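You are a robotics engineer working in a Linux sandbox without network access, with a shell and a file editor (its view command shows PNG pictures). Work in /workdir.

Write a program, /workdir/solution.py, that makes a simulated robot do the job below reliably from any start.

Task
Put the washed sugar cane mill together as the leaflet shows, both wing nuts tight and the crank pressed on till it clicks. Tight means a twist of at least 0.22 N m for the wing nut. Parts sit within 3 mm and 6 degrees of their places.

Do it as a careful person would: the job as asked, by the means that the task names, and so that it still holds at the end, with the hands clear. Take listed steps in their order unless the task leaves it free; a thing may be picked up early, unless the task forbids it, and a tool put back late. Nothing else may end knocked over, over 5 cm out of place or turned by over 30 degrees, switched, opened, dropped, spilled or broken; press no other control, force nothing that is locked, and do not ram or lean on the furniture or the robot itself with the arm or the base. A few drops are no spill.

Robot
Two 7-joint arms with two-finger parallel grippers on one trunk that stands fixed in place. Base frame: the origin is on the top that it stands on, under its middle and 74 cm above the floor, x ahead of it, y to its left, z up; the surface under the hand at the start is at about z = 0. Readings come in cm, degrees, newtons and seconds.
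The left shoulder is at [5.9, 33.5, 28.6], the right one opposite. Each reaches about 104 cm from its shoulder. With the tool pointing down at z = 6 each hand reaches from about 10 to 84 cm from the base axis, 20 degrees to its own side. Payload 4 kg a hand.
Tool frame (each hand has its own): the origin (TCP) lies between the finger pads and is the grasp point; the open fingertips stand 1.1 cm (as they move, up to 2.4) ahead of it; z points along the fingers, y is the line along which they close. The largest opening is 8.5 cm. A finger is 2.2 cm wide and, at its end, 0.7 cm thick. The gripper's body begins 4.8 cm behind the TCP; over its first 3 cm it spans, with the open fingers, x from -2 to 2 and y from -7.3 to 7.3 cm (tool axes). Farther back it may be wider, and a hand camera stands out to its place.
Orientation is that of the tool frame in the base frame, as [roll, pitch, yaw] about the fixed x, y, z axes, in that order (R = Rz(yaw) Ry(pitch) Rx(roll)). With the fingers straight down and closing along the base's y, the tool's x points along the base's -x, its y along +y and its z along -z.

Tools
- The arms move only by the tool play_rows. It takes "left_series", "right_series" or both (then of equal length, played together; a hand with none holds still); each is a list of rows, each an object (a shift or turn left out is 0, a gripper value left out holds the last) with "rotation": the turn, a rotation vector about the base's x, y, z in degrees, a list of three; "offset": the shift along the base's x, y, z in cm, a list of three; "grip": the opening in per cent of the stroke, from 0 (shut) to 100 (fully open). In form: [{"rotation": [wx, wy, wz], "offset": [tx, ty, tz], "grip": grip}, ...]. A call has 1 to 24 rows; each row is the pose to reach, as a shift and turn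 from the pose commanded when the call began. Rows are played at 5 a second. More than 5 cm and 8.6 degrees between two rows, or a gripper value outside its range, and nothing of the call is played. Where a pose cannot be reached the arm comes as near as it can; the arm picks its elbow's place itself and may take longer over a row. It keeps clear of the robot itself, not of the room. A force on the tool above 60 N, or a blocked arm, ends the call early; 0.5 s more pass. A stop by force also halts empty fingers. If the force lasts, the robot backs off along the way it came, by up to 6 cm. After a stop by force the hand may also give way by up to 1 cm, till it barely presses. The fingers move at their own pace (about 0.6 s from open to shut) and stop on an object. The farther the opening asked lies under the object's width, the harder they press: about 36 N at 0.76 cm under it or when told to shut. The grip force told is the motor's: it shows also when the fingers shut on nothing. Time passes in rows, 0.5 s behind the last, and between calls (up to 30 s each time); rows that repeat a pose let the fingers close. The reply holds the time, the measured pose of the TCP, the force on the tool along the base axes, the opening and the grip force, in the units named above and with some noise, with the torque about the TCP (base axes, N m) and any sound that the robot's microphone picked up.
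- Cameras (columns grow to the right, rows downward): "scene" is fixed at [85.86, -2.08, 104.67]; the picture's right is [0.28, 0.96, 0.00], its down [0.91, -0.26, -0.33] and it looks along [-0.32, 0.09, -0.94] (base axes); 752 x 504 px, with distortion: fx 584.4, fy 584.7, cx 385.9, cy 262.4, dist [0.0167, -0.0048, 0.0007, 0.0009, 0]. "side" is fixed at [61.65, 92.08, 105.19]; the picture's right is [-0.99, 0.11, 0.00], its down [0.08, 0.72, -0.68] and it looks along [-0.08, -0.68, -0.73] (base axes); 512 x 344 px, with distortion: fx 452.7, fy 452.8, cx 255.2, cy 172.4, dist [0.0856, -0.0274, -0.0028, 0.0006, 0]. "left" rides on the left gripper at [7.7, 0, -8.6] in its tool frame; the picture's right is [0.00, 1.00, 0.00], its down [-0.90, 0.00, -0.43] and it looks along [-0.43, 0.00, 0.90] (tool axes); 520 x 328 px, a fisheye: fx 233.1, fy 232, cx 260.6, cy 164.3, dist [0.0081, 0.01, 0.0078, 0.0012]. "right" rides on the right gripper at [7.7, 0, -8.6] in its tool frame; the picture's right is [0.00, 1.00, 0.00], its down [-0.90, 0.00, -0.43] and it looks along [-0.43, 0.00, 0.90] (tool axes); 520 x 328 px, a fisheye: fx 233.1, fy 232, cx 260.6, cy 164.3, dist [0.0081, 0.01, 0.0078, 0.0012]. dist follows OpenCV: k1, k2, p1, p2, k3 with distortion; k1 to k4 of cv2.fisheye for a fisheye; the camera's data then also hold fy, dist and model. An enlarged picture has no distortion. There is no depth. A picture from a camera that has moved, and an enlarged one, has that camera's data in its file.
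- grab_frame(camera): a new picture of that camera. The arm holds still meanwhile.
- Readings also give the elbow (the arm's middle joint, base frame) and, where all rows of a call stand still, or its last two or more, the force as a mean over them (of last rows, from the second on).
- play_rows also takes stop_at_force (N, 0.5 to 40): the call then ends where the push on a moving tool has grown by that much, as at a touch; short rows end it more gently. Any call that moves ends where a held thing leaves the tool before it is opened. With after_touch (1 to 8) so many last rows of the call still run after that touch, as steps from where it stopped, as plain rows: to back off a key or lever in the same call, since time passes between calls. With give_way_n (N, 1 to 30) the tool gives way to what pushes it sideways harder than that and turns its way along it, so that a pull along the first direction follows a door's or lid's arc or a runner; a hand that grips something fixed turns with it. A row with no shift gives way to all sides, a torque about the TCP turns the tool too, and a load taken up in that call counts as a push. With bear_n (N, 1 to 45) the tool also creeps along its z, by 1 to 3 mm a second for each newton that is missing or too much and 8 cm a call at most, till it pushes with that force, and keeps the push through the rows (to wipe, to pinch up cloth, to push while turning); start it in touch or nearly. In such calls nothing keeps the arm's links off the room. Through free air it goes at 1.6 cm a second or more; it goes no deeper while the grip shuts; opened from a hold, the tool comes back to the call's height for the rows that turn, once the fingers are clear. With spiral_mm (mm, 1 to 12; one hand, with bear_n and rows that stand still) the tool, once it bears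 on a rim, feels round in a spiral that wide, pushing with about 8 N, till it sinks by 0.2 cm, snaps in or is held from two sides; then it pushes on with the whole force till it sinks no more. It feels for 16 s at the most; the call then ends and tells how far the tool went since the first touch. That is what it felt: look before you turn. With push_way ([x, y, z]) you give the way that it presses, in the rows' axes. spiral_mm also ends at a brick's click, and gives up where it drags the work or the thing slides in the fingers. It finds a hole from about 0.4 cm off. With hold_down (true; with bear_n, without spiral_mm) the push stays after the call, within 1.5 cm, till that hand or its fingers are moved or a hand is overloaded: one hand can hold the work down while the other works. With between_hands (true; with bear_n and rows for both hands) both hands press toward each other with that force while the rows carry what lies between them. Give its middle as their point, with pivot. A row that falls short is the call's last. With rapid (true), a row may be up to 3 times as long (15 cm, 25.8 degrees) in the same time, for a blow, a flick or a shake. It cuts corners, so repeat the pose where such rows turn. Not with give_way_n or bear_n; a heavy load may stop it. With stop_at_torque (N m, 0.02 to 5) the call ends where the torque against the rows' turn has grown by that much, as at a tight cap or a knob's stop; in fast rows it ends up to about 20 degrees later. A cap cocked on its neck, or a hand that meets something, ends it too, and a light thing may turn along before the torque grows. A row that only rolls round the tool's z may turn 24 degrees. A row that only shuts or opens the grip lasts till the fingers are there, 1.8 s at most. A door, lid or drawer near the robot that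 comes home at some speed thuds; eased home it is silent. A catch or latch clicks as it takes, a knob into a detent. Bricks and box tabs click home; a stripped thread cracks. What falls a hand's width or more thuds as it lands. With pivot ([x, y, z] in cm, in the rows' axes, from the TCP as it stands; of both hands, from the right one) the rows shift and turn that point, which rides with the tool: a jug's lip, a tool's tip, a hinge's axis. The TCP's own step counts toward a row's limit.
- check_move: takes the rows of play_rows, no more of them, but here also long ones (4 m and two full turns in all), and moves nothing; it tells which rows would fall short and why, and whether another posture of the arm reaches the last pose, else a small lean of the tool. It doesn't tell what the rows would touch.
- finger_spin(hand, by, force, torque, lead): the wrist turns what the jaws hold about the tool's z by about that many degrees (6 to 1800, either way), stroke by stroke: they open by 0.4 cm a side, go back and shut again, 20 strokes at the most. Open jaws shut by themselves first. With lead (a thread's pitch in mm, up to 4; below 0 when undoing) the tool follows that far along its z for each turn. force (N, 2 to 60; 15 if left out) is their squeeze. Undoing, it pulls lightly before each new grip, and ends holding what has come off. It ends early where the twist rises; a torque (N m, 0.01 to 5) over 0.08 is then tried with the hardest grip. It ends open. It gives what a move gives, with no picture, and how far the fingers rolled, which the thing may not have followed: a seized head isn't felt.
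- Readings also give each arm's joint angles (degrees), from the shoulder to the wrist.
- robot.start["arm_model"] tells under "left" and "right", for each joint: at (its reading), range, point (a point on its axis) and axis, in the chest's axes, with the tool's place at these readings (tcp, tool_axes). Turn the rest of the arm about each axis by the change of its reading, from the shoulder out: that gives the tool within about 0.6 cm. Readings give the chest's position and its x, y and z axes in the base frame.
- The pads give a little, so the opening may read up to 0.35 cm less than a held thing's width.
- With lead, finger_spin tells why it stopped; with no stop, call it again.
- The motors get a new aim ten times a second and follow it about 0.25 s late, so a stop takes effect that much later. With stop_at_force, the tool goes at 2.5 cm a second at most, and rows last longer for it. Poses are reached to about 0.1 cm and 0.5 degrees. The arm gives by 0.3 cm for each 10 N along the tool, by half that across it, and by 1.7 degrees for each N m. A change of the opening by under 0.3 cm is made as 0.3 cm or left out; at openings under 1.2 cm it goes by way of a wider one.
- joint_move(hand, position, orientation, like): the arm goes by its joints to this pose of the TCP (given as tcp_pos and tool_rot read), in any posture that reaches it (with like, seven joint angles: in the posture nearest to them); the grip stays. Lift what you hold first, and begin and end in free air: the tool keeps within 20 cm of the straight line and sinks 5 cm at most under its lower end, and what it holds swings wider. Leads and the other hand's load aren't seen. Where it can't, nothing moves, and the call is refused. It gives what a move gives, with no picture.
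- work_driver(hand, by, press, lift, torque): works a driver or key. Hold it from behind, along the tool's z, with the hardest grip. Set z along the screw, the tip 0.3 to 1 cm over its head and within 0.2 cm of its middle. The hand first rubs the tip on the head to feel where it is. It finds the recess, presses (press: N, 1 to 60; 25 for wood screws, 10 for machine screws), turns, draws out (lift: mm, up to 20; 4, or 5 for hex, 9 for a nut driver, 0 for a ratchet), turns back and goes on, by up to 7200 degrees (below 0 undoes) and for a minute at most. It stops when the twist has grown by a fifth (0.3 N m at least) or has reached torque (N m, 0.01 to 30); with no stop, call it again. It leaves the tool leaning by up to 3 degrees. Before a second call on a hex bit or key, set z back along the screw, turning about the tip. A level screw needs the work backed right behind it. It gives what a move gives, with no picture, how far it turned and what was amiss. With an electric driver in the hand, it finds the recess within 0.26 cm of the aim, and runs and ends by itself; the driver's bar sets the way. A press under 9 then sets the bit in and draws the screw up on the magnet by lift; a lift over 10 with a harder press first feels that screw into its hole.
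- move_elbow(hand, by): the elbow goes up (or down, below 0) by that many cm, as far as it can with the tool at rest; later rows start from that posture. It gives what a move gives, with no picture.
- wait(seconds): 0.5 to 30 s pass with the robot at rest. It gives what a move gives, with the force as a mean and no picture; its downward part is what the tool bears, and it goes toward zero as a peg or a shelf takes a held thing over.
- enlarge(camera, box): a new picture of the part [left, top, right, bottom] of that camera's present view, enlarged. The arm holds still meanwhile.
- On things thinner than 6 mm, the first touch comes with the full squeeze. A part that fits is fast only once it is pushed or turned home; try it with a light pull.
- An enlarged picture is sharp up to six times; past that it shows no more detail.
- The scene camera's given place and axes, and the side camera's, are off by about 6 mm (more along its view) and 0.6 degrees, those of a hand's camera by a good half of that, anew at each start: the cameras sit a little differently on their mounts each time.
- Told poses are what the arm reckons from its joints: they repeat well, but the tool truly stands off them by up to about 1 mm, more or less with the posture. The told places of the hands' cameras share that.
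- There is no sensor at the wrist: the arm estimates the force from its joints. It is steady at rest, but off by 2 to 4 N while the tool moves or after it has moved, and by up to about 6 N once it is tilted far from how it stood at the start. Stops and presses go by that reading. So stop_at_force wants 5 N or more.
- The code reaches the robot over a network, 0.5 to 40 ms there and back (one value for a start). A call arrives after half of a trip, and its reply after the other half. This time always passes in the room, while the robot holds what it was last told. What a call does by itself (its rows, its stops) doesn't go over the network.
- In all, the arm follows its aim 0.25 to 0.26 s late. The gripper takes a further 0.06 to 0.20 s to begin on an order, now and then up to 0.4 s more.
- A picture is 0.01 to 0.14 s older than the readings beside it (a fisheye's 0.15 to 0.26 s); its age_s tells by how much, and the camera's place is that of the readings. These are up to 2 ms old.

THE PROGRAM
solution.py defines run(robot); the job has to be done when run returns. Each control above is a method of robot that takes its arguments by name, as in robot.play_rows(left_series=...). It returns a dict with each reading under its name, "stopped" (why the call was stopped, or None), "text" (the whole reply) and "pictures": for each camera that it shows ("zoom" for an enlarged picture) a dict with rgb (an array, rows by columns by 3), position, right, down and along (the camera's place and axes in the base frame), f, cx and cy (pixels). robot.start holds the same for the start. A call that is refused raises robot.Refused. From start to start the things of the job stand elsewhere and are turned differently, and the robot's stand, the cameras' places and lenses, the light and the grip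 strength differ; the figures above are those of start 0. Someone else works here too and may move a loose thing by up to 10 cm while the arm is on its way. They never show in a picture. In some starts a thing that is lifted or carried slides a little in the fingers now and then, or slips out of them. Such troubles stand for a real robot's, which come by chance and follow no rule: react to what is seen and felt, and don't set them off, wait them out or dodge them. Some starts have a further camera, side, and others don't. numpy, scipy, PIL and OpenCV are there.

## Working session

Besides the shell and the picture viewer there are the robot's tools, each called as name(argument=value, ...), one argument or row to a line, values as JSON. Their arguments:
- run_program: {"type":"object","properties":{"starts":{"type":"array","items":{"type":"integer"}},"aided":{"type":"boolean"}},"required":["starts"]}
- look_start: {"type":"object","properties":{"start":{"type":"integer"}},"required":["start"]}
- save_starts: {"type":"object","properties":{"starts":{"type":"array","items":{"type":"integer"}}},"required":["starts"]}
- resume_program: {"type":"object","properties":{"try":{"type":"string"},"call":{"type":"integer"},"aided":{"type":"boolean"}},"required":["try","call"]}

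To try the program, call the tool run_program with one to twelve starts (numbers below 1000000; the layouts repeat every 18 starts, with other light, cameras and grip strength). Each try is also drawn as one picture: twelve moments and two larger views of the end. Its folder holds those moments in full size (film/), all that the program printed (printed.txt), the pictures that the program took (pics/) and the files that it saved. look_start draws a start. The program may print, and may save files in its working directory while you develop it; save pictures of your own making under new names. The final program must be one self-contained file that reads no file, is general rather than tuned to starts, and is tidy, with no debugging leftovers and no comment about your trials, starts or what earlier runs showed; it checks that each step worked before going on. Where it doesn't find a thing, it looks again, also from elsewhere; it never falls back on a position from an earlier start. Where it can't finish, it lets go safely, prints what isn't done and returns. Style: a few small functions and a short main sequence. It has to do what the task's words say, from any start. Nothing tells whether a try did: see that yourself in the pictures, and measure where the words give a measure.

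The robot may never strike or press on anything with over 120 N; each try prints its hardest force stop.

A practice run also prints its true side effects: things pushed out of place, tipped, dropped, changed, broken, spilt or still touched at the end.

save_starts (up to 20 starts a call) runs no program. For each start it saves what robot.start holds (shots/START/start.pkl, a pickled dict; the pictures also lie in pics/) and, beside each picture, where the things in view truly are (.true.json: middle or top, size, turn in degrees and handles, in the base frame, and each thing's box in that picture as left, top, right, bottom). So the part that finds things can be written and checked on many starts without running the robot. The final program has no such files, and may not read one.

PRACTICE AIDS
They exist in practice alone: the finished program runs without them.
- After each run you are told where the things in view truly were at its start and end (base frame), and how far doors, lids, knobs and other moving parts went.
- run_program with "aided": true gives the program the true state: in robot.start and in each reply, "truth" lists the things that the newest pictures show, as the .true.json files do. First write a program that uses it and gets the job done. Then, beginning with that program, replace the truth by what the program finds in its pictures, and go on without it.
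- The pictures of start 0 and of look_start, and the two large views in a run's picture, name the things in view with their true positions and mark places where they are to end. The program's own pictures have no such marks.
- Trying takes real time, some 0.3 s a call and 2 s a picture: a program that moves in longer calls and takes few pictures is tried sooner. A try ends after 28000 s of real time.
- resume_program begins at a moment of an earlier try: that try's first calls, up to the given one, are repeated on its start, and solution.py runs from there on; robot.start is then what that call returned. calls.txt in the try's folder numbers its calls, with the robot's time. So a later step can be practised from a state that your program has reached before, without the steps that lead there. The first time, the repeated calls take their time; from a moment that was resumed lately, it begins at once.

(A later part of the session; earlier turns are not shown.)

```bash
cd /workdir && ls && wc -l src/*.py && cat build.py && cat src/a_geometry.py src/b_shapes.py
```

```text
__pycache__
benches
build.py
dev_tail.py
dev_watch.py
devlib.py
explib.py
figs.py
fitframe.py
fitparts.py
frame_fit.pkl
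lg.sh
m_all.py
meas.py
mkbench.py
mont.py
offline.py
old
pics
runs
shots
solution.py
src
start0
t_plan.py
t_survey.py
tr.py
  212 src/a_geometry.py
  185 src/b_shapes.py
  246 src/c_vision.py
  143 src/d_arm.py
  254 src/e_bench.py
  138 src/f_plans.py
  131 src/g_handling.py
  178 src/h_steps.py
   42 src/i_main.py
 1529 total
"""build.py final | build.py dev MAIN.py [checkpoint.pkl]"""
import glob,sys,base64,zlib
src='\n\n'.join(open(f).read().rstrip('\n')+'\n' for f in sorted(glob.glob('/workdir/src/[a-z]_*.py')))
if sys.argv[1]=='dev':
    src+=open('/workdir/dev_tail.py').read()+open('/workdir/dev_watch.py').read()
    src+='\nBLOB = %r\n'%(base64.b64encode(zlib.compress(open(sys.argv[3],'rb').read())) if len(sys.argv)>3 else None)
    src+=open(sys.argv[2]).read()
    src+='''
def run(robot):
    robot = DEV['robot'] = Proxy(robot)
    bench = restore(robot, BLOB) if BLOB else Bench(robot)
    DEV['bench'] = bench
    try: dev_main(bench)
    except Exception as e: traceback.print_exc(file=_LOG); print(repr(e)); 'last' in DEV and say(show_last('crash'))
    checkpoint(bench, 'end'); say('cpu', time.process_time())
'''
open('/workdir/solution.py','w').write(src); compile(src,'solution.py','exec'); print(len(src.split('\n')),'lines')
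import collections
import functools
import itertools

import cv2
import numpy as np
from scipy.sparse.csgraph import dijkstra
from scipy.spatial import ConvexHull
from scipy.spatial.transform import Rotation

# ---------------------------------------------------------------- poses (4 x 4, cm, degrees)

X, Y, Z = np.eye(3)


def unit(v):
    v = np.asarray(v, float)
    return v / np.linalg.norm(v, axis=-1, keepdims=True)


def shift(x=0.0, y=0.0, z=0.0):
    pose = np.eye(4)
    pose[:3, 3] = x, y, z
    return pose


def turn(rotvec):
    pose = np.eye(4)
    pose[:3, :3] = Rotation.from_rotvec(np.asarray(rotvec, float), degrees=True).as_matrix()
    return pose


def nudge(six):
    """The pose of a shift and a rotation vector."""
    return shift(*six[:3]) @ turn(six[3:])


def axes(origin, y, z):
    """The pose at origin with the given z axis and with its y axis nearest to y."""
    z = unit(z)
    x = unit(np.cross(y, z))
    pose = shift(*origin)
    pose[:3, :3] = np.c_[x, np.cross(z, x), z]
    return pose


def flat(pose):
    """The nearest upright pose at height 0."""
    return axes(pose[:3, 3] * [1, 1, 0], pose[:3, 1], Z)


def inv(pose):
    return np.linalg.inv(pose)


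def apply(pose, points):
    return np.asarray(points, float) @ pose[:3, :3].T + pose[:3, 3]


def rotvec_of(pose):
    return Rotation.from_matrix(pose[:3, :3]).as_rotvec(degrees=True)


def gap(a, b):
    """Distance and angle between two poses."""
    step = inv(a) @ b
    return np.linalg.norm(step[:3, 3]), np.linalg.norm(rotvec_of(step))


def between(a, b, step, angle):
    """Poses on the straight way from a to b, at most step and angle apart; b is the last."""
    length, rotation = gap(a, b)[0], rotvec_of(b @ inv(a))
    count = int(max(length / step, np.linalg.norm(rotation) / angle)) + 1
    poses = np.array([turn(rotation * k / count) @ a for k in range(1, count + 1)])
    poses[:, :3, 3] = np.linspace(a[:3, 3], b[:3, 3], count + 1)[1:]
    return list(poses)


def tilt_of(a, b):
    """The angle between two directions."""
    return np.degrees(np.arccos(np.clip(unit(a) @ unit(b), -1, 1)))


# ---------------------------------------------------------------- shapes made of convex solids

def box(xs, ys, zs, bevel=0.0):
    corners = np.array(list(itertools.product(sorted(xs), sorted(ys), sorted(zs))), float)
    if not bevel:
        return corners
    outward = np.sign(corners - corners.mean(0))
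    arcs = unit([v for v in itertools.product((0, 1), repeat=3) if 0 < sum(v) < 3])
    return ((corners - outward * bevel)[:, None] + bevel * outward[:, None] * arcs).reshape(-1, 3)


def prism(outline, axis, span):
    """The outline, given in the two other axes, drawn out along one axis."""
    return np.vstack([np.insert(np.array(outline, float), axis, end, axis=1) for end in span])


def lathe(profile, axis=2, centre=(0.0, 0.0), sides=24):
    """A round body from (place along the axis, radius) pairs."""
    angle = np.arange(sides) * 2 * np.pi / sides
    ring = np.c_[np.cos(angle), np.sin(angle)] * 2 / (1 + np.cos(np.pi / sides))
    return np.vstack([np.insert(ring * radius + centre, axis, at, axis=1) for at, radius in profile])


def rounded(half_x, half_y, radius):
    """The outline of a rectangle with round corners."""
    return np.array([(np.sign(np.cos(middle)) * (half_x - radius) + radius * np.cos(middle + more),
                      np.sign(np.sin(middle)) * (half_y - radius) + radius * np.sin(middle + more))
                     for middle in np.radians([45, 135, 225, 315]) for more in np.radians([-45, -15, 15, 45])])


def circle(centre, radius, axis):
    ring = lathe([(centre[axis], radius)], axis, np.delete(centre, axis), 12)
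    return np.vstack([ring, ring[:1]])


class Shape:
    """A union of convex solids, with points strewn along its edges.

    Of a smooth solid only the outline counts as an edge. Marks are lines drawn on the
    surface, as (points, normal).
    """

    def __init__(self, sharp=(), smooth=(), marks=(), spacing=0.2):
        self.solids = [np.asarray(s, float) for s in (*sharp, *smooth)]
        self.planes, rows = [], []
        for index, corners in enumerate(self.solids):
            hull = ConvexHull(corners)
            self.planes.append(np.unique(hull.equations.round(6), axis=0))
            for face, side in np.argwhere(hull.neighbors > np.arange(len(hull.neighbors))[:, None]):
                n1, n2 = hull.equations[[face, hull.neighbors[face, side]], :3]
                if n1 @ n2 < 0.9999:
                    a, b = corners[np.delete(hull.simplices[face], side)]
                    rows += self._strew(a, b, n1, n2, index < len(sharp) and n1 @ n2 < 0.6, spacing)
        rows = np.array(rows)
        self.all_planes = np.vstack(self.planes)
        self.first_plane = np.cumsum([0] + [len(p) for p in self.planes[:-1]])
        point, n1, n2 = rows[:, :3], rows[:, 6:9], rows[:, 9:12]
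        rows = rows[(self.distance(point + 0.02 * n1 - 0.004 * n2) > 0)
                    & (self.distance(point + 0.02 * n2 - 0.004 * n1) > 0)]
        drawn = [row for line, normal in marks for a, b in zip(line, line[1:])
                 for row in self._strew(np.array(a, float), np.array(b, float), normal, normal, True, spacing)]
        self.edges = np.vstack([rows, *drawn])
        self.corners = np.vstack(self.solids)
        self.corners = self.corners[ConvexHull(self.corners).vertices]
        self.skin = np.vstack([self.edges[:, :3], self.corners])
        self.skin = self.skin[np.unique((self.skin / min(spacing, 0.3)).round(), axis=0, return_index=True)[1]]
        self.skin = np.vstack([self.skin, self.corners])
        self.low, self.high = self.corners.min(0), self.corners.max(0)
        self.centre = (self.low + self.high) / 2
        self.radius = np.linalg.norm(self.corners - self.centre, axis=1).max()

    @staticmethod
    def _strew(a, b, n1, n2, crease, spacing):
        length = np.linalg.norm(b - a)
        count = max(1, round(length / spacing))
        return [np.r_[a + (b - a) * (k + 0.5) / count, (b - a) / length, n1, n2, crease, length / count / spacing]
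                for k in range(count)]

    def distance(self, points):
        """A lower bound of each point's distance from the shape; below 0 inside."""
        heights = points @ self.all_planes[:, :3].T + self.all_planes[:, 3]
        return np.maximum.reduceat(heights, self.first_plane, axis=1).min(1)

    def entry(self, eye, points, margin=0.0):
        """At what share of the way from eye to each point the shape, grown by margin, begins; inf if not."""
        height = self.all_planes[:, :3] @ eye + self.all_planes[:, 3] - margin
        slope = (points - eye) @ self.all_planes[:, :3].T
        crossing = -height / np.where(np.abs(slope) < 1e-9, 1e-9, slope)
        enter = np.maximum.reduceat(np.where(slope <= -1e-9, crossing, 0), self.first_plane, axis=1)
        leave = np.minimum.reduceat(np.where(slope > -1e-9, crossing, np.inf), self.first_plane, axis=1)
        return np.where(enter < leave, enter, np.inf).min(1)

    def top(self, pose):
        """Some points on the faces that look up when the shape has this pose."""
        corners, back = apply(pose, self.corners), inv(pose)
        below = np.random.default_rng(0).uniform(corners.min(0), corners.max(0), (400, 3))
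        eye = apply(back, 500 * Z)
        rays = apply(back, below) - eye
        share = self.entry(eye, eye + rays)
        points = eye + rays[share < 2] * share[share < 2, None]
        return points[self.distance(points + 0.05 * back[:3, 2]) > 0.04][:50]

    def seen_edges(self, eye, most=None):
        """The edge points in view from eye, their directions and their shares of the length."""
        sight = eye - self.edges[:, :3]
        front1 = np.einsum('ij,ij->i', sight, self.edges[:, 6:9]) > 0
        front2 = np.einsum('ij,ij->i', sight, self.edges[:, 9:12]) > 0
        rows = self.edges[(front1 != front2) | (front1 & (self.edges[:, 12] > 0))]
        if most and len(rows) > most:
            rows = rows[np.linspace(0, len(rows) - 1, most).astype(int)]
        rows = rows[self.entry(eye, rows[:, :3], -0.01) > 1]
        return rows[:, :3], rows[:, 3:6], rows[:, 13]


def clearance(these, those, enough=3.0):
    """The least distance between two lists of (shape, pose), but no more than enough."""
    least = enough
    for (a, pose_a), (b, pose_b) in itertools.product(these, those):
        if np.linalg.norm(apply(pose_a, a.centre) - apply(pose_b, b.centre)) < a.radius + b.radius + least:
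            step = inv(pose_b) @ pose_a
            for one, other, place in ((a, b, step), (b, a, inv(step))):
                points = apply(place, one.skin)
                points = points[((points > other.low - least) & (points < other.high + least)).all(1)]
                least = min(least, other.distance(points).min()) if len(points) else least
    return least


def lowest(shape, pose):
    return apply(pose, shape.corners)[:, 2].min()
# ---------------------------------------------------------------- the shapes of the things

SIDES = (-1, 1)
AXIS_Y = 3.77
PAN_Y = -0.25
POST_X = 5.21
STUDS = [(side * POST_X, AXIS_Y - side * 1.91) for side in SIDES]
BOARD_TOP = 0.8
CARD = shift(y=-9.5, z=0.3) @ turn(X * 60)


def frame_shape():
    """The origin is under the middle of the base; x runs along the rollers and y to the back."""
    sharp, smooth = [], [box((-7.5, 7.5), (-9.25, 9.25), (0.3, 1.3), 0.22)]
    for side, stud in zip(SIDES, STUDS):
        post = (side * 4.32, side * 6.1)
        for half in SIDES:
            def y(*offsets):
                return [AXIS_Y + half * offset for offset in offsets]
            smooth.append(box(post, y(1.22, 2.8), (1.3, 13.0), 0.13))
            sharp += [box(side * POST_X + face * np.array([0.33, 0.89]), y(0.84, 1.36), (1.3, 13.0)) for face in SIDES]
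            smooth.append(prism(list(zip(y(0.84, 0.73, 0.73, 0.84), (6.37, 5.95, 1.3, 1.3))), 0, post))
            smooth.append(prism(list(zip(y(0.73, 0.42, 0.42, 0.73), (5.95, 5.64, 1.3, 1.3))), 0, post))
            smooth.append(prism(list(zip(y(0.42, 0.0, 0.0, 0.42), (5.64, 5.53, 1.3, 1.3))), 0, post))
        smooth.append(prism([(AXIS_Y + half * reach, z) for half in SIDES for reach, z in ((4.6, 1.25), (2.8, 5.3))],
                            0, post))
        smooth.append(lathe([(12.9, 0.3), (15.1, 0.3), (15.2, 0.2)], 2, stud, 16))
        smooth.append(box((-2.92, 2.92), (PAN_Y + side * 7.7, PAN_Y + side * 8.3), (1.2, 2.08), 0.08))
        smooth.append(box((side * 4.3, side * 4.9), (-7.2, -4.8), (1.2, 2.08), 0.08))
    return Shape(sharp, smooth, spacing=0.25)


def pan_shape():
    outer, inner = rounded(4.1, 7.5, 0.83), rounded(4.0, 7.4, 0.73)
    walls = [prism([outer[k - 1], outer[k], inner[k], inner[k - 1]], 2, (0.4, 2.2)) for k in range(len(outer))]
    ribs = [box((side * 3.35, side * 4.05), (-3.5 + half * 0.21, -3.5 + half * 0.49), (0.3, 2.2))
            for side in SIDES for half in SIDES]
    floor = np.vstack([prism(outer, 2, (0.41,)), prism(rounded(3.75, 7.15, 0.5), 2, (0.0,))])
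    return Shape(walls + ribs, [floor], spacing=0.2)


def sieve_shape():
    return Shape([box((-3.7, 3.7), (-0.15, 0.15), (0.0, 4.2))], spacing=0.1)


def roller_shape(radius, *shaft):
    return Shape([], [lathe([(-4.08, radius), (4.08, radius)], 0), *(lathe(piece, 0) for piece in shaft)], spacing=0.2)


def block_shape():
    across = np.linspace(-1, 1, 7)
    hollow = list(zip(across * 0.61, 1.6 - 0.27 * (1 - across ** 2)))
    slices = [prism([(y, end * z) for y, z in pair for end in SIDES], 0, (-0.9, 0.9)) for pair in zip(hollow, hollow[1:])]
    cheeks = [box((-0.9, 0.9), (side * 0.58, side * 0.8), (-1.6, 1.6), 0.07) for side in SIDES]
    ribs = [box((-0.29, 0.29), (side * 0.65, side * 1.19), (-1.6, 1.6), 0.07) for side in SIDES]
    return Shape([], slices + cheeks + ribs, spacing=0.08)


def plate_shape():
    lugs = [box((side * 4.4, side * 6.0), (-0.75, 0.75), (-1.5, 0.1)) for side in SIDES]
    holes = [(circle((x, y - AXIS_Y, 0.8), 0.4, 2), Z) for x, y in STUDS]
    return Shape([box((-6.6, 6.6), (-2.8, 2.8), (0.0, 0.8)), *lugs], marks=holes, spacing=0.2)


def nut_shape():
    wing = [(0.55, 0.23), (1.11, 0.42), (1.79, 1.41), (1.8, 1.62), (1.74, 2.02), (1.61, 2.18), (1.43, 2.23),
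            (0.94, 2.13), (0.5, 1.2)]
    wings = [prism([(side * x, z) for x, z in wing], 1, (-0.175, 0.175)) for side in SIDES]
    return Shape([lathe([(0.0, 0.76), (1.23, 0.76)]), *wings], spacing=0.06)


def crank_shape():
    """The origin is the mouth of the bore, x is its axis and the arm hangs along -z."""
    hub = lathe([(0.0, 1.2), (0.1, 1.3), (2.13, 1.3), (2.23, 1.2)], 0)
    handle = lathe([(2.13, 0.75), (2.33, 1.05), (2.68, 1.3), (8.1, 1.3), (8.45, 1.1), (8.65, 0.75)], 0, (0.0, -7.5))
    return Shape([], [hub, box((1.2, 2.02), (-0.88, 0.88), (-8.33, 0.0), 0.25), handle], spacing=0.15)


def board_shape(half_x, half_y, top, chocks, pegs=()):
    """A board with small chocks and pegs on it that reach up to top."""
    chocks = [box((x - 0.6, x + 0.6), (y - 0.38, y + 0.38), (0.7, top)) for x, y in chocks]
    pegs = [lathe([(0.7, 0.3), (top, 0.3)], 2, peg, 6) for peg in pegs]
    return Shape([box((-half_x, half_x), (-half_y, half_y), (0.0, BOARD_TOP))], chocks + pegs, spacing=0.5)


def leaflet_shape():
    return Shape([apply(CARD, box((-21, 21), (0, 30), (-0.3, 0))), box((-20, 20), (-9.2, 9.65), (0.0, 0.2))], spacing=0.7)


# ---------------------------------------------------------------- the shapes of the robot

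WRIST = Shape([lathe([(-9.8, 3.75), (-12.0, 3.8), (-14.0, 4.6), (-36.0, 4.8)], sides=12),
               box((-5.5, -2.0), (-2, 2), (-11.7, -7.7)),
               prism([(6.3, -9.4), (9.0, -8.2), (10.1, -10.5), (7.3, -11.9), (3.5, -13.0), (3.5, -11.5)], 1, (-1.4, 1.4)),
               box((3.5, 8.3), (-4.6, 4.6), (-16.2, -13.9))], spacing=0.6)
LIMB = Shape([lathe([(14.0, 5.5), (42.0, 5.5)], sides=8)], spacing=1.5)
COLUMN = Shape([lathe([(0.0, 5.0), (16.0, 5.0), (28.0, 6.5), (33.0, 5.0)], sides=10)], spacing=1.5)
MAST = Shape([box((-12, 5), (-4.5, 4.5), (0, 12)), lathe([(0.0, 3.5), (90.0, 3.5)], sides=8)], spacing=1.5)


def fingertip(width):
    """How far the fingertips stand ahead of the TCP at this opening."""
    return np.sqrt(5.75 ** 2 - (width / 2 - 0.57) ** 2) - 3.3


@functools.lru_cache(None)
def fingers_shape(width):
    half, tip = width / 2, fingertip(width)
    knuckle = np.array([5.5 + 0.7 * width / 8.5, -6.4 - 2.4 * width / 8.5])

    def link(a, b, half_x):
        return prism([end + (y, z) for end in map(np.array, (a, b)) for y, z in rounded(0.6, 0.6, 0.55)[::2]], 0,
                     (-half_x, half_x))

    finger = [box((-1.1, 1.1), (half, half + 0.7), (tip - 3.75, tip)),
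              prism([(half + 0.6, tip - 0.4), (half + 1.3, tip - 1.5), (half + 1.3, tip - 4.2), (half + 0.6, tip - 4.2)],
                    0, (-0.75, 0.75)),
              link((half + 0.65, tip - 4.3), (1.32, -7.75), 1.95),
              link((half + 0.65, tip - 4.3), (half + 2.45, tip - 4.9), 1.35),
              link((half + 2.45, tip - 4.9), knuckle, 1.35),
              link(knuckle, (3.0, -8.6), 1.35)]
    palm = prism([(-2.2, -5.0), (2.2, -5.0), (4.2, -8.3), (3.75, -10), (-3.75, -10), (-4.2, -8.3)], 0, (-2, 2))
    return Shape([*(solid * [1, side, 1] for solid in finger for side in SIDES), palm], spacing=0.4)


def gripper(pose, width):
    """The fingers and the wrist at this pose and opening, as a list of (shape, pose)."""
    return [(fingers_shape(round(float(np.clip(width, 0, 8.5)), 1)), pose), (WRIST, pose)]


# ---------------------------------------------------------------- the kinds of things

class Kind:
    """A kind of thing: its shape, its colours, the ways it rests and the turns that leave it the same.

    wobble is by how many degrees it may be off a rest; rolls is the axis that it rolls about when it lies.
    """

    def __init__(self, name, shape, colours, rests=((0, 0, 0),), same=(), wobble=0.01, rolls=None):
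        self.name, self.shape, self.colours, self.wobble, self.rolls = name, shape, colours.split(), wobble, rolls
        turned = [turn(rest) @ shift(*-shape.centre) for rest in rests]
        self.rests = [shift(z=-lowest(shape, pose)) @ pose for pose in turned]
        self.tops = [shape.top(rest) for rest in self.rests]
        self.same = [np.eye(4)] + [turn(rotvec) for rotvec in same]

    def middle(self, pose):
        return apply(pose, self.shape.centre)

    def level(self, pose):
        """The pose of a lying round thing without its roll."""
        up = pose[2, :3]
        if self.rolls is None or abs(up @ self.rolls) > 0.7:
            return pose
        return pose @ turn(self.rolls * -np.degrees(np.arctan(up @ np.roll(self.rolls, 1) / (up @ np.roll(self.rolls, 2)))))

    def variants(self, pose):
        """The poses in which the thing is as good as at this one."""
        return [self.level(pose) @ same for same in self.same]

    def nearest(self, pose, like):
        """The variant of a pose that is turned most like another pose."""
        return min(self.variants(pose), key=lambda variant: gap(variant, like)[1])

    def gap(self, a, b):
        """Distance and angle between two poses of this kind."""
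        return gap(self.nearest(a, self.level(b)), self.level(b))


ROLLS = [X * 12, X * -12, X * 25, X * -25]
FRAME = Kind('frame', frame_shape(), 'blue')
LEAFLET = Kind('leaflet', leaflet_shape(), 'light')
WIDE_BOARD = Kind('wide board', board_shape(13, 12, 1.8, itertools.product((2.9, 8.1), (-8.1, -6.9))), 'dark', same=[Z * 180])
LONG_BOARD = Kind('long board', board_shape(11.5, 15, 1.6, itertools.product((-3.9, 2.1), (2.0, 5.4, 9.4, 12.9)),
                                            [(7.6, -3.8), (7.6, -10.8)]), 'dark', same=[Z * 180])
PAN = Kind('juice pan', pan_shape(), 'light', wobble=2)
SIEVE = Kind('sieve', sieve_shape(), 'light', [(0, 0, 0), X * 90], [Z * 180])
LOWER = Kind('lower roller', roller_shape(1.95, [(-6.3, 0.75), (6.3, 0.75)]), 'light', same=[Z * 180, *ROLLS], rolls=X)
DRIVE = Kind('drive roller', roller_shape(1.98, [(-6.3, 0.75), (7.38, 0.75)], [(7.3, 0.58), (8.9, 0.58), (9.08, 0.45)]),
             'light', same=ROLLS, rolls=X)
BLOCK = Kind('bearing block', block_shape(), 'warm', [(0, 0, 0), Y * 90, X * 90], np.eye(3) * 180, 0.3)
PLATE = Kind('top plate', plate_shape(), 'blue', same=[Z * 180], wobble=2)
NUT = Kind('wing nut', nut_shape(), 'light', [(0, 0, 0), X * 90, X * 121], [Z * 180], 1, Z)
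CRANK = Kind('crank', crank_shape(), 'blue warm', [X * 90, X * -90, Y * -80.3], wobble=1)
BOARDS = (LONG_BOARD, WIDE_BOARD)
PARTS = (PLATE, CRANK, BLOCK, BLOCK, PAN, DRIVE, LOWER, NUT, NUT, SIEVE)
```

```bash
cd /workdir && cat src/c_vision.py src/d_arm.py
```

```text
# ---------------------------------------------------------------- fitting shapes to pictures


class Picture:
    """An undistorted picture. Its pose is the told one with the camera's true mount."""

    def __init__(self, data, mount, screens=()):
        self.data, self.mount, self.screens = data, mount, list(screens)
        self.told = axes(data['position'], data['down'], data['along'])
        self.f, self.middle = data['f'], np.array([data['cx'], data['cy']])
        self.size = np.array(data['rgb'].shape[1::-1])
        self.rgb = cv2.GaussianBlur(data['rgb'].astype(np.float32), (0, 0), 0.8)
        total = self.rgb.sum(2)
        red, green, blue = cv2.split(self.rgb / (total[..., None] + 40))
        self.layers = cv2.merge([np.sqrt(total / 3 + 4) * 0.1, (blue - green) * 1.5, (red - green) * 1.5])

    @property
    def pose(self):
        return self.told @ self.mount

    def colours(self):
        """A mask for each class of colour."""
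        red, green, blue = cv2.split(self.rgb + 12)
        masks = {'blue': (blue > 1.2 * green) & (blue > 1.55 * red), 'warm': (red > 1.4 * blue) & (red > green),
                 'green': (green > 1.03 * np.maximum(red, blue)) & (green ** 2 > 1.3 * red * blue)}
        grey = ~(masks['blue'] | masks['warm'] | masks['green'])
        table = np.median(green[masks['green']]) if masks['green'].mean() > 0.02 else 130
        light = np.clip((green / table - 0.65) / 0.25, 0, 1)
        return {**masks, 'light': grey * light, 'dark': grey * (1 - light)}

    def grain(self, point):
        """How many cm a pixel spans at this point."""
        return np.linalg.norm(self.pose[:3, 3] - point) / self.f

    def shrunk(self, scale):
        if scale >= 1:
            return self
        rgb = cv2.resize(self.data['rgb'], None, fx=scale, fy=scale, interpolation=cv2.INTER_AREA)
        cx, cy = (self.middle + 0.5) * scale - 0.5
        return Picture({**self.data, 'rgb': rgb, 'f': self.f * scale, 'cx': cx, 'cy': cy}, self.mount, self.screens)

    def project(self, points, pose=None):
        local = apply(inv(self.pose if pose is None else pose), points)
        return local[..., :2] / np.maximum(local[..., 2:], 0.1) * self.f + self.middle

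    def on_level(self, pixels, height):
        """Where the rays of these pixels meet the level plane at that height."""
        rays = np.insert((np.asarray(pixels, float) - self.middle) / self.f, 2, 1.0, axis=-1) @ self.pose[:3, :3].T
        return self.pose[:3, 3] + rays * (height - self.pose[2, 3]) / np.minimum(rays[..., 2:], -1e-3)

    def holds(self, pixels, border=3):
        return ((pixels >= border) & (pixels < self.size - 1 - border)).all(-1)

    def covered(self, placed):
        """A mask of the pixels that these (shape, pose) cover."""
        mask = np.zeros(self.size[::-1], np.uint8)
        for shape, pose in placed:
            for solid in shape.solids:
                ahead = apply(inv(self.pose) @ pose, solid)[:, 2] > 0.5
                if ahead.sum() > 2:
                    outline = self.project(apply(pose, solid[ahead])).clip(-1e4, 1e4).round().astype(np.int32)
                    cv2.fillConvexPoly(mask, cv2.convexHull(outline), 1)
        return mask

    def outline(self, shape, pose, most):
        """The edge points of a placed shape that face the camera: points, pixels, normals, weights."""
        eye = self.pose[:3, 3]
        points, directions, weights = shape.seen_edges(apply(inv(pose), eye), most)
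        world = apply(pose, points)
        pixels = self.project(world)
        along = self.project(apply(pose, points + 0.01 * directions)) - pixels
        length = np.linalg.norm(along, axis=1) + 1e-9
        weights = weights * np.minimum(1, length * np.linalg.norm(world - eye, axis=1) / (0.01 * self.f))
        return points, pixels, along[:, ::-1] * [1, -1] / length[:, None], weights

    def edges(self, shape, pose, screens=()):
        """The part of the outline that lies in the picture and behind no screen."""
        outline = self.outline(shape, pose, 1500)
        keep = self.holds(outline[1])
        for other, place in (*self.screens, *screens):
            back = inv(place)
            keep[keep] = other.entry(apply(back, self.pose[:3, 3]), apply(back @ pose, outline[0][keep]), 0.06) > 1
        return [column[keep] for column in outline]

    def match(self, pixels, normals, reach):
        """How far along its normal each edge point finds an edge, and how clear that edge is."""
        line = pixels[:, None] + np.arange(-reach - 2, reach + 3)[:, None] * normals[:, None]
        aside = normals[:, None, ::-1] * [1, -1]
        profile = sum(cv2.remap(self.layers, (line + k * aside).astype(np.float32), None, cv2.INTER_LINEAR,
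                                borderMode=cv2.BORDER_REPLICATE) for k in (-1.5, 0, 1.5)) / 3
        slope = np.linalg.norm(profile[:, 2:] - profile[:, :-2], axis=2)
        before, here, after = slope[:, :-2], slope[:, 1:-1], slope[:, 2:]
        steps = np.arange(-reach, reach + 1)
        merit = np.where((here >= before) & (here > after), here, 0) * np.exp(-0.7 * (steps / reach) ** 2)
        row, best = np.arange(len(pixels)), merit.argmax(1)
        a, b, c = before[row, best], here[row, best], after[row, best]
        offset = steps[best] + np.clip(0.5 * (a - c) / np.minimum(a - 2 * b + c, -1e-9), -0.5, 0.5)
        return offset, np.clip((b - 0.02) / 0.06, 0, 1) * (merit[row, best] > 0)


def fit(scene, spread, reaches, start=0.0):
    """Finds the numbers that lay shapes on the edges in pictures.

    scene(numbers) lists (picture, camera pose, shape, shape pose, screens); spread holds the expected
    size of each number. Returns the numbers and, for each entry, the share of edges that it confirms.
    """
    spread = np.asarray(spread, float)
    scaled = start / spread
    for reach in reaches:
        found = []
        for picture, camera, shape, pose, screens in scene(scaled * spread):
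            back = picture.pose @ inv(camera)
            points, pixels, normals, weights = picture.edges(shape, back @ pose, screens)
            offset, clear = picture.match(pixels, normals, reach) if len(points) else (weights, weights)
            found.append((points, normals, (pixels * normals).sum(1) + offset, weights, clear))
        weights, clear = (np.concatenate([entry[k] for entry in found]) for k in (3, 4))

        def misses(trial):
            return np.concatenate([(picture.project(apply(pose, points), camera) * normals).sum(1) - goal
                                   for (picture, camera, _, pose, _), (points, normals, goal, _, _)
                                   in zip(scene(trial * spread), found)])

        left = misses(scaled)
        slopes = np.array([misses(scaled + step) - left for step in np.eye(len(spread)) * 0.01]).T * 100
        for width in np.maximum(0.7, reach * np.array([1.0, 0.6, 0.4, 0.3, 0.3])):
            trust = weights * clear / (1 + (left / width) ** 2) ** 2 / (width + 1) ** 2
            step = -np.linalg.solve(slopes.T @ (slopes * trust[:, None]) + np.eye(len(spread)),
                                    slopes.T @ (trust * left) + scaled)
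            scaled, left = scaled + step, left + slopes @ step
    ends = np.cumsum([len(entry[0]) for entry in found])[:-1]
    confirmed = np.split(weights * clear / (1 + (left / 1.5) ** 4), ends)
    return scaled * spread, [part.sum() / (whole.sum() + 8) for part, whole in zip(confirmed, np.split(weights, ends))]


def moved(shape, pose, six, pivot=None):
    """The pose shifted along the axes of the pivot and turned about them; by default it is the shape's middle."""
    pivot = shift(*apply(pose, shape.centre)) if pivot is None else pivot
    return pivot @ nudge(six) @ inv(pivot) @ pose


def refine(pictures, shape, pose, spread, screens, doubt, pivot=None):
    """The pose, within about doubt cm of the given one, at which the shape best fits the pictures.

    Also returns the share of its edges that the worst of the pictures confirms.
    """
    middle, results = apply(pose, shape.centre), []
    finest = min(picture.grain(middle) for picture in pictures)
    levels = [[picture.shrunk(picture.grain(middle) / grain) for picture in pictures]
              for grain in (*[doubt / k for k in (4, 10, 25) if doubt / k > 1.4 * finest], finest)]
    for first in range(min(2, len(levels))):
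        six = np.zeros(6)
        for level in levels[first:]:
            six, shares = fit(lambda n: [(p, p.pose, shape, moved(shape, pose, n, pivot), screens) for p in level],
                              spread, (5, 4, 3, 2), six)
        results.append((moved(shape, pose, six, pivot), min(shares)))
    return max(results, key=lambda result: result[1])


def at_rest(pictures, kind, pose, screens, doubt):
    """Like refine, for a thing that rests on the table or on a board."""
    roll, way = kind.wobble, X
    if kind.rolls is not None and abs(pose[2, :3] @ kind.rolls) < 0.7:
        roll, way = 12, pose[:3, :3] @ kind.rolls
    spread = [doubt, doubt, 0.02 + 0.05 * kind.wobble, roll, kind.wobble, 5]
    return refine(pictures, kind.shape, pose, spread, screens, doubt, axes(kind.middle(pose), np.cross(Z, way), Z))


# ---------------------------------------------------------------- searching pictures for shapes

class Clues:
    """Small maps of where a picture shows the colours of a kind, and edges in eight directions."""

    def __init__(self, picture, kind, area, cell, hidden):
        scale = min(1.0, picture.grain(area) * 20 / kind.shape.radius)
        self.picture, self.kind = picture.shrunk(scale), kind
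        self.half = int(cell / self.picture.grain(area)) + 1
        free, colour = (cv2.resize(mask.astype(np.float32), None, fx=scale, fy=scale, interpolation=cv2.INTER_AREA)
                        for mask in (~hidden, sum(picture.colours[name] for name in kind.colours) * ~hidden))
        dx, dy = (cv2.Sobel(self.picture.layers, cv2.CV_32F, *order) / 4 for order in ((1, 0), (0, 1)))
        across = [np.linalg.norm(dx * np.cos(a) + dy * np.sin(a), axis=2) for a in np.arange(8) * np.pi / 8]
        edges = [cv2.GaussianBlur(np.clip((across[k] - 1.2 * across[k - 4] - 0.015) / 0.06, 0, 1) * free, (0, 0), 0.8)
                 for k in range(8)]
        side = 2 * self.half + 1
        maps = np.pad(np.array([*edges, colour, 1 - free], np.float32), ((0, 0), (side, side), (side, side)))
        maps[9] = np.pad(1 - free, side, constant_values=1)
        self.windows = np.lib.stride_tricks.sliding_window_view(maps, (side, side), (1, 2))

    def mean(self, layer, pixels):
        """The mean of a map over the pixels, for every shift of them within the cell."""
        column, row = np.clip(pixels.round().astype(int) + self.half + 1, 0, np.array(self.windows.shape[2:0:-1]) - 1).T
        return self.windows[layer, row, column].sum(0) / max(len(row), 1)

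    def likeness(self, pose, top):
        """How like the thing the picture is, for every shift from this pose within the cell."""
        picture, shape = self.picture, self.kind.shape
        pixels, normals = picture.outline(shape, pose, 70)[1:3]
        direction = np.round(np.arctan2(normals[:, 1], normals[:, 0]) * 8 / np.pi).astype(int) % 8
        around = np.vstack([pixels + 2.5 * normals, pixels - 2.5 * normals])
        eye, far = (apply(inv(pose), p) for p in (picture.pose[:3, 3], picture.on_level(around, -20.0)))
        around = around[shape.entry(eye, far, picture.grain(pose[:3, 3])) > 1]
        inside = picture.project(apply(pose, top))
        seen = 1 - 0.6 * self.mean(9, inside)
        filled = self.mean(8, inside) - 1.3 * self.mean(8, around)
        return filled * (0.5 * seen + self.mean(direction, pixels)) / seen ** 2

    def best_shift(self, pose, top):
        likeness, middle = self.likeness(pose, top), self.kind.middle(pose)
        peak = np.unravel_index(likeness.argmax(), likeness.shape)
        there = self.picture.on_level(self.picture.project(middle) + peak[::-1] - self.half, middle[2])
        return likeness[peak], shift(*(there - middle)) @ pose, top

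    def search(self, spots):
        """The likeliest rough poses of the thing at rest near the spots, each with points on its top."""
        kind, best = self.kind, []
        spots = [spot for spot in spots if self.mean(8, self.picture.project([spot])).sum() > 0.1 * min(self.half, 15) ** 2]
        hits = [self.best_shift(shift(*spot) @ turn(Z * yaw) @ rest, top)
                for spot in spots for rest, top in zip(kind.rests, kind.tops) for yaw in range(0, 360, 8)]
        for likeness, pose, top in sorted(hits, key=lambda hit: -hit[0])[:200]:
            new = all(np.any(np.array(kind.gap(pose, other)) > (0.2 * kind.shape.radius, 15)) for other, _ in best)
            if new and likeness > 0.15 and len(best) < 6:
                best.append((pose, top))
        return best


def mosaic(tiles):
    """One picture's data from enlarged parts of the same view."""
    f = tiles[0]['f']
    corners = np.array([(np.array(corner) - (tile['cx'], tile['cy'])) * f / tile['f']
                        for tile in tiles for corner in ((0, 0), tile['rgb'].shape[1::-1])])
    low = corners.min(0)
    width, height = (corners.max(0) - low).astype(int)
    rgb = np.zeros((height, width, 3), np.uint8)
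    for tile in tiles:
        k = f / tile['f']
        cv2.warpAffine(tile['rgb'], np.c_[k * np.eye(2), -k * np.array([tile['cx'], tile['cy']]) - low], (width, height),
                       rgb, cv2.INTER_LINEAR, cv2.BORDER_TRANSPARENT)
    return {**tiles[0], 'rgb': rgb, 'cx': -low[0], 'cy': -low[1]}


def table_outline(picture):
    """The outline of the green table top, as far as the picture shows it."""
    green = cv2.morphologyEx(picture.colours['green'].astype(np.uint8), cv2.MORPH_OPEN, np.ones((7, 7)))
    patches = cv2.findContours(green, cv2.RETR_EXTERNAL, cv2.CHAIN_APPROX_SIMPLE)[0]
    large = [patch for patch in patches if cv2.contourArea(patch) > 0.15 * max(map(cv2.contourArea, patches))]
    return picture.on_level(cv2.convexHull(np.vstack(large))[:, 0], 0.0)[:, :2].astype(np.float32)
# ---------------------------------------------------------------- one arm and its camera

LOWEST = np.array([-150, -35, 22, -150, 14, -163])
HIGHEST = np.array([150, 100, 140, 150, 112, 163])
EMPTY = 0.12


class Trouble(Exception):
    """Something didn't go as it should."""


class Arm:
    """An arm with its elbow up. A posture is its six angles other than the upper arm's twist."""

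    def __init__(self, robot, side, readings):
        self.robot, self.side, self.readings = robot, side, readings
        self.outward = 1 if side == 'left' else -1
        model = robot.start['arm_model'][side]
        joints = np.array([*model['point'], model['tcp']]) + robot.start['chest position']
        links = np.diff(joints[1::2], axis=0)
        self.shoulder = np.r_[joints[0, :2], joints[1, 2]]
        self.lengths = np.linalg.norm(links, axis=1)
        twists = np.sign((np.array(model['axis'])[::2] * [Z, *links]).sum(1))
        self.signs = np.array([twists[0], 1, 1, twists[2], 1, twists[3]])
        self.lens = {**robot.start['pictures'][side]}
        self.camera = inv(self.pose) @ axes(self.lens['position'], self.lens['down'], self.lens['along'])
        self.mount = np.eye(4)
        self.held = self.in_hand = self.taken_from = None
        self.heard = ''

    def reading(self, name):
        return np.array(self.readings[f'{self.side}_{name}'], float)

    @property
    def pose(self):
        pose = shift(*self.reading('tcp_pos'))
        pose[:3, :3] = Rotation.from_euler('xyz', self.reading('tool_rot'), degrees=True).as_matrix()
        return pose

    @property
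    def width(self):
        return float(self.reading('gripper_width'))

    def posture(self, pose):
        """The posture that puts the tool at this pose."""
        upper, fore, hand = self.lengths
        reach = pose[:3, 3] - hand * pose[:3, 2] - self.shoulder
        bend = np.arccos(np.clip((reach @ reach - upper ** 2 - fore ** 2) / (2 * upper * fore), -1, 1))
        lift = np.arctan2(np.hypot(*reach[:2]), reach[2]) - np.arctan2(fore * np.sin(bend), upper + fore * np.cos(bend))
        swing = np.arctan2(reach[1], reach[0])
        wrist = Rotation.from_euler('ZY', [swing, lift + bend]).as_matrix().T @ pose[:3, :3]
        return np.degrees([swing, lift, bend, np.arctan2(wrist[1, 2], wrist[0, 2]),
                           np.arccos(np.clip(wrist[2, 2], -1, 1)), np.arctan2(-wrist[2, 1], wrist[2, 0])])

    def links(self, posture):
        """The poses of the upper arm, the forearm and the tool."""
        swing, lift, bend, twist, tilt, roll = posture
        upper = shift(*self.shoulder) @ turn(Z * swing) @ turn(Y * lift)
        fore = upper @ shift(z=self.lengths[0]) @ turn(Y * bend)
        wrist = fore @ shift(z=self.lengths[1]) @ turn(Z * twist) @ turn(Y * tilt) @ turn(Z * (roll + 180))
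        return upper, fore, wrist @ shift(z=self.lengths[2])

    def body(self, pose, width):
        """The two limbs, the hand and what it holds, as a list of (shape, pose)."""
        upper, fore, _ = self.links(self.posture(pose))
        held = [(self.held.shape, pose @ self.in_hand)] if self.held else []
        return [(LIMB, upper), (LIMB, fore @ shift(z=-8)), *gripper(pose, width), *held]

    def sweep(self, start, goal, step, angle):
        """The tool's poses, at most step and angle apart, while the joints go evenly from start to goal."""
        first, last, count = self.posture(start), self.posture(goal), 1
        while True:
            poses = [self.links(posture)[2] for posture in np.linspace(first, last, count + 1)]
            excess = (np.array([gap(a, b) for a, b in zip(poses, poses[1:])]) / (step, angle)).max()
            if excess <= 1:
                return poses[1:]
            count = int(count * excess) + 1

    def slack(self, pose):
        """By how many degrees the joints stay inside their ranges at this pose."""
        posture = self.posture(pose)
        return min((posture - LOWEST).min(), (HIGHEST - posture).min())

    def call(self, control, **arguments):
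        """Uses a control of the robot, and notices if the held thing is gone."""
        reply = getattr(self.robot, control)(**arguments)
        self.readings.update(reply)
        self.heard += str(reply.get('heard') or '')
        if self.held and self.width < EMPTY:
            lost, self.held = self.held, None
            if lost.seat is None:
                lost.pose = shift(z=-lowest(lost.shape, self.pose @ self.in_hand)) @ self.pose @ self.in_hand
            raise Trouble(f'the {lost.kind.name} has left the fingers')
        return reply

    def play(self, poses, width=None, **options):
        """Takes the tool through the poses, one a row. Returns why it was stopped, or None."""
        grip = {} if width is None else {'grip': float(np.clip(width / 0.085, 0, 100))}
        while len(poses):
            start, rows = self.pose, []
            for pose in poses[:24]:
                rotation = rotvec_of(pose @ inv(start))
                if rows and np.linalg.norm(rotation) > 165:
                    break
                rows.append({'offset': (pose - start)[:3, 3].tolist(), 'rotation': rotation.tolist(), **grip})
            stopped = self.call('play_rows', **{f'{self.side}_series': rows}, **options)['stopped']
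            if stopped:
                return stopped
            poses = poses[len(rows):]
        return None

    def slide(self, goal, step=3.0, **options):
        """Takes the tool straight to the goal."""
        return self.play(between(self.pose, goal, step, 6.0), **options)

    def set_width(self, width):
        self.play([self.pose], width)

    def raise_elbow(self):
        """Puts the elbow back up if it has wandered aside."""
        if np.linalg.norm(self.reading('elbow') - self.links(self.posture(self.pose))[1][:3, 3]) > 7:
            self.call('move_elbow', hand=self.side, by=40)

    def look(self, points=None):
        """An enlarged picture, from the hand's camera, of the place that the points span, or of all it sees."""
        self.call('wait', seconds=0.5)
        lens, size = self.lens, np.array(self.lens['rgb'].shape[1::-1])
        matrix = np.array([[lens['f'], 0, lens['cx']], [0, lens['fy'], lens['cy']], [0, 0, 1]])
        local = CUBE * 9 if points is None else apply(inv(self.pose @ self.camera), points)
        slopes = np.clip(local[:, :2] / np.maximum(local[:, 2:], 0.5), (-1.2, -0.8), (1.2, 0.8))
        pixels = cv2.fisheye.distortPoints(slopes[None], matrix, np.array(lens['dist']))[0].clip(0, size)
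        half = np.clip(np.ptp(pixels, axis=0).max() / 2 + 5, size[0] / 12, size[1] / 2 - 2)
        middle = np.clip((pixels.min(0) + pixels.max(0)) / 2, half, size - half)
        zoom = self.robot.enlarge(camera=self.side, box=[*map(float, middle - half), *map(float, middle + half)])
        told = dict(zip(('right', 'down', 'along', 'position'), (self.pose @ self.camera)[:3].T))
        return Picture({**zoom['pictures']['zoom'], **told}, self.mount, gripper(self.pose, self.width)[:1])

    def swing_to(self, goal):
        """Goes to the goal by the joints, with the elbow straight up."""
        like = np.insert(self.posture(goal) * self.signs, 2, 0.0)
        angles = Rotation.from_matrix(goal[:3, :3]).as_euler('xyz', degrees=True)
        self.call('joint_move', hand=self.side, position=goal[:3, 3].tolist(), orientation=angles.tolist(),
                  like=like.tolist())
```

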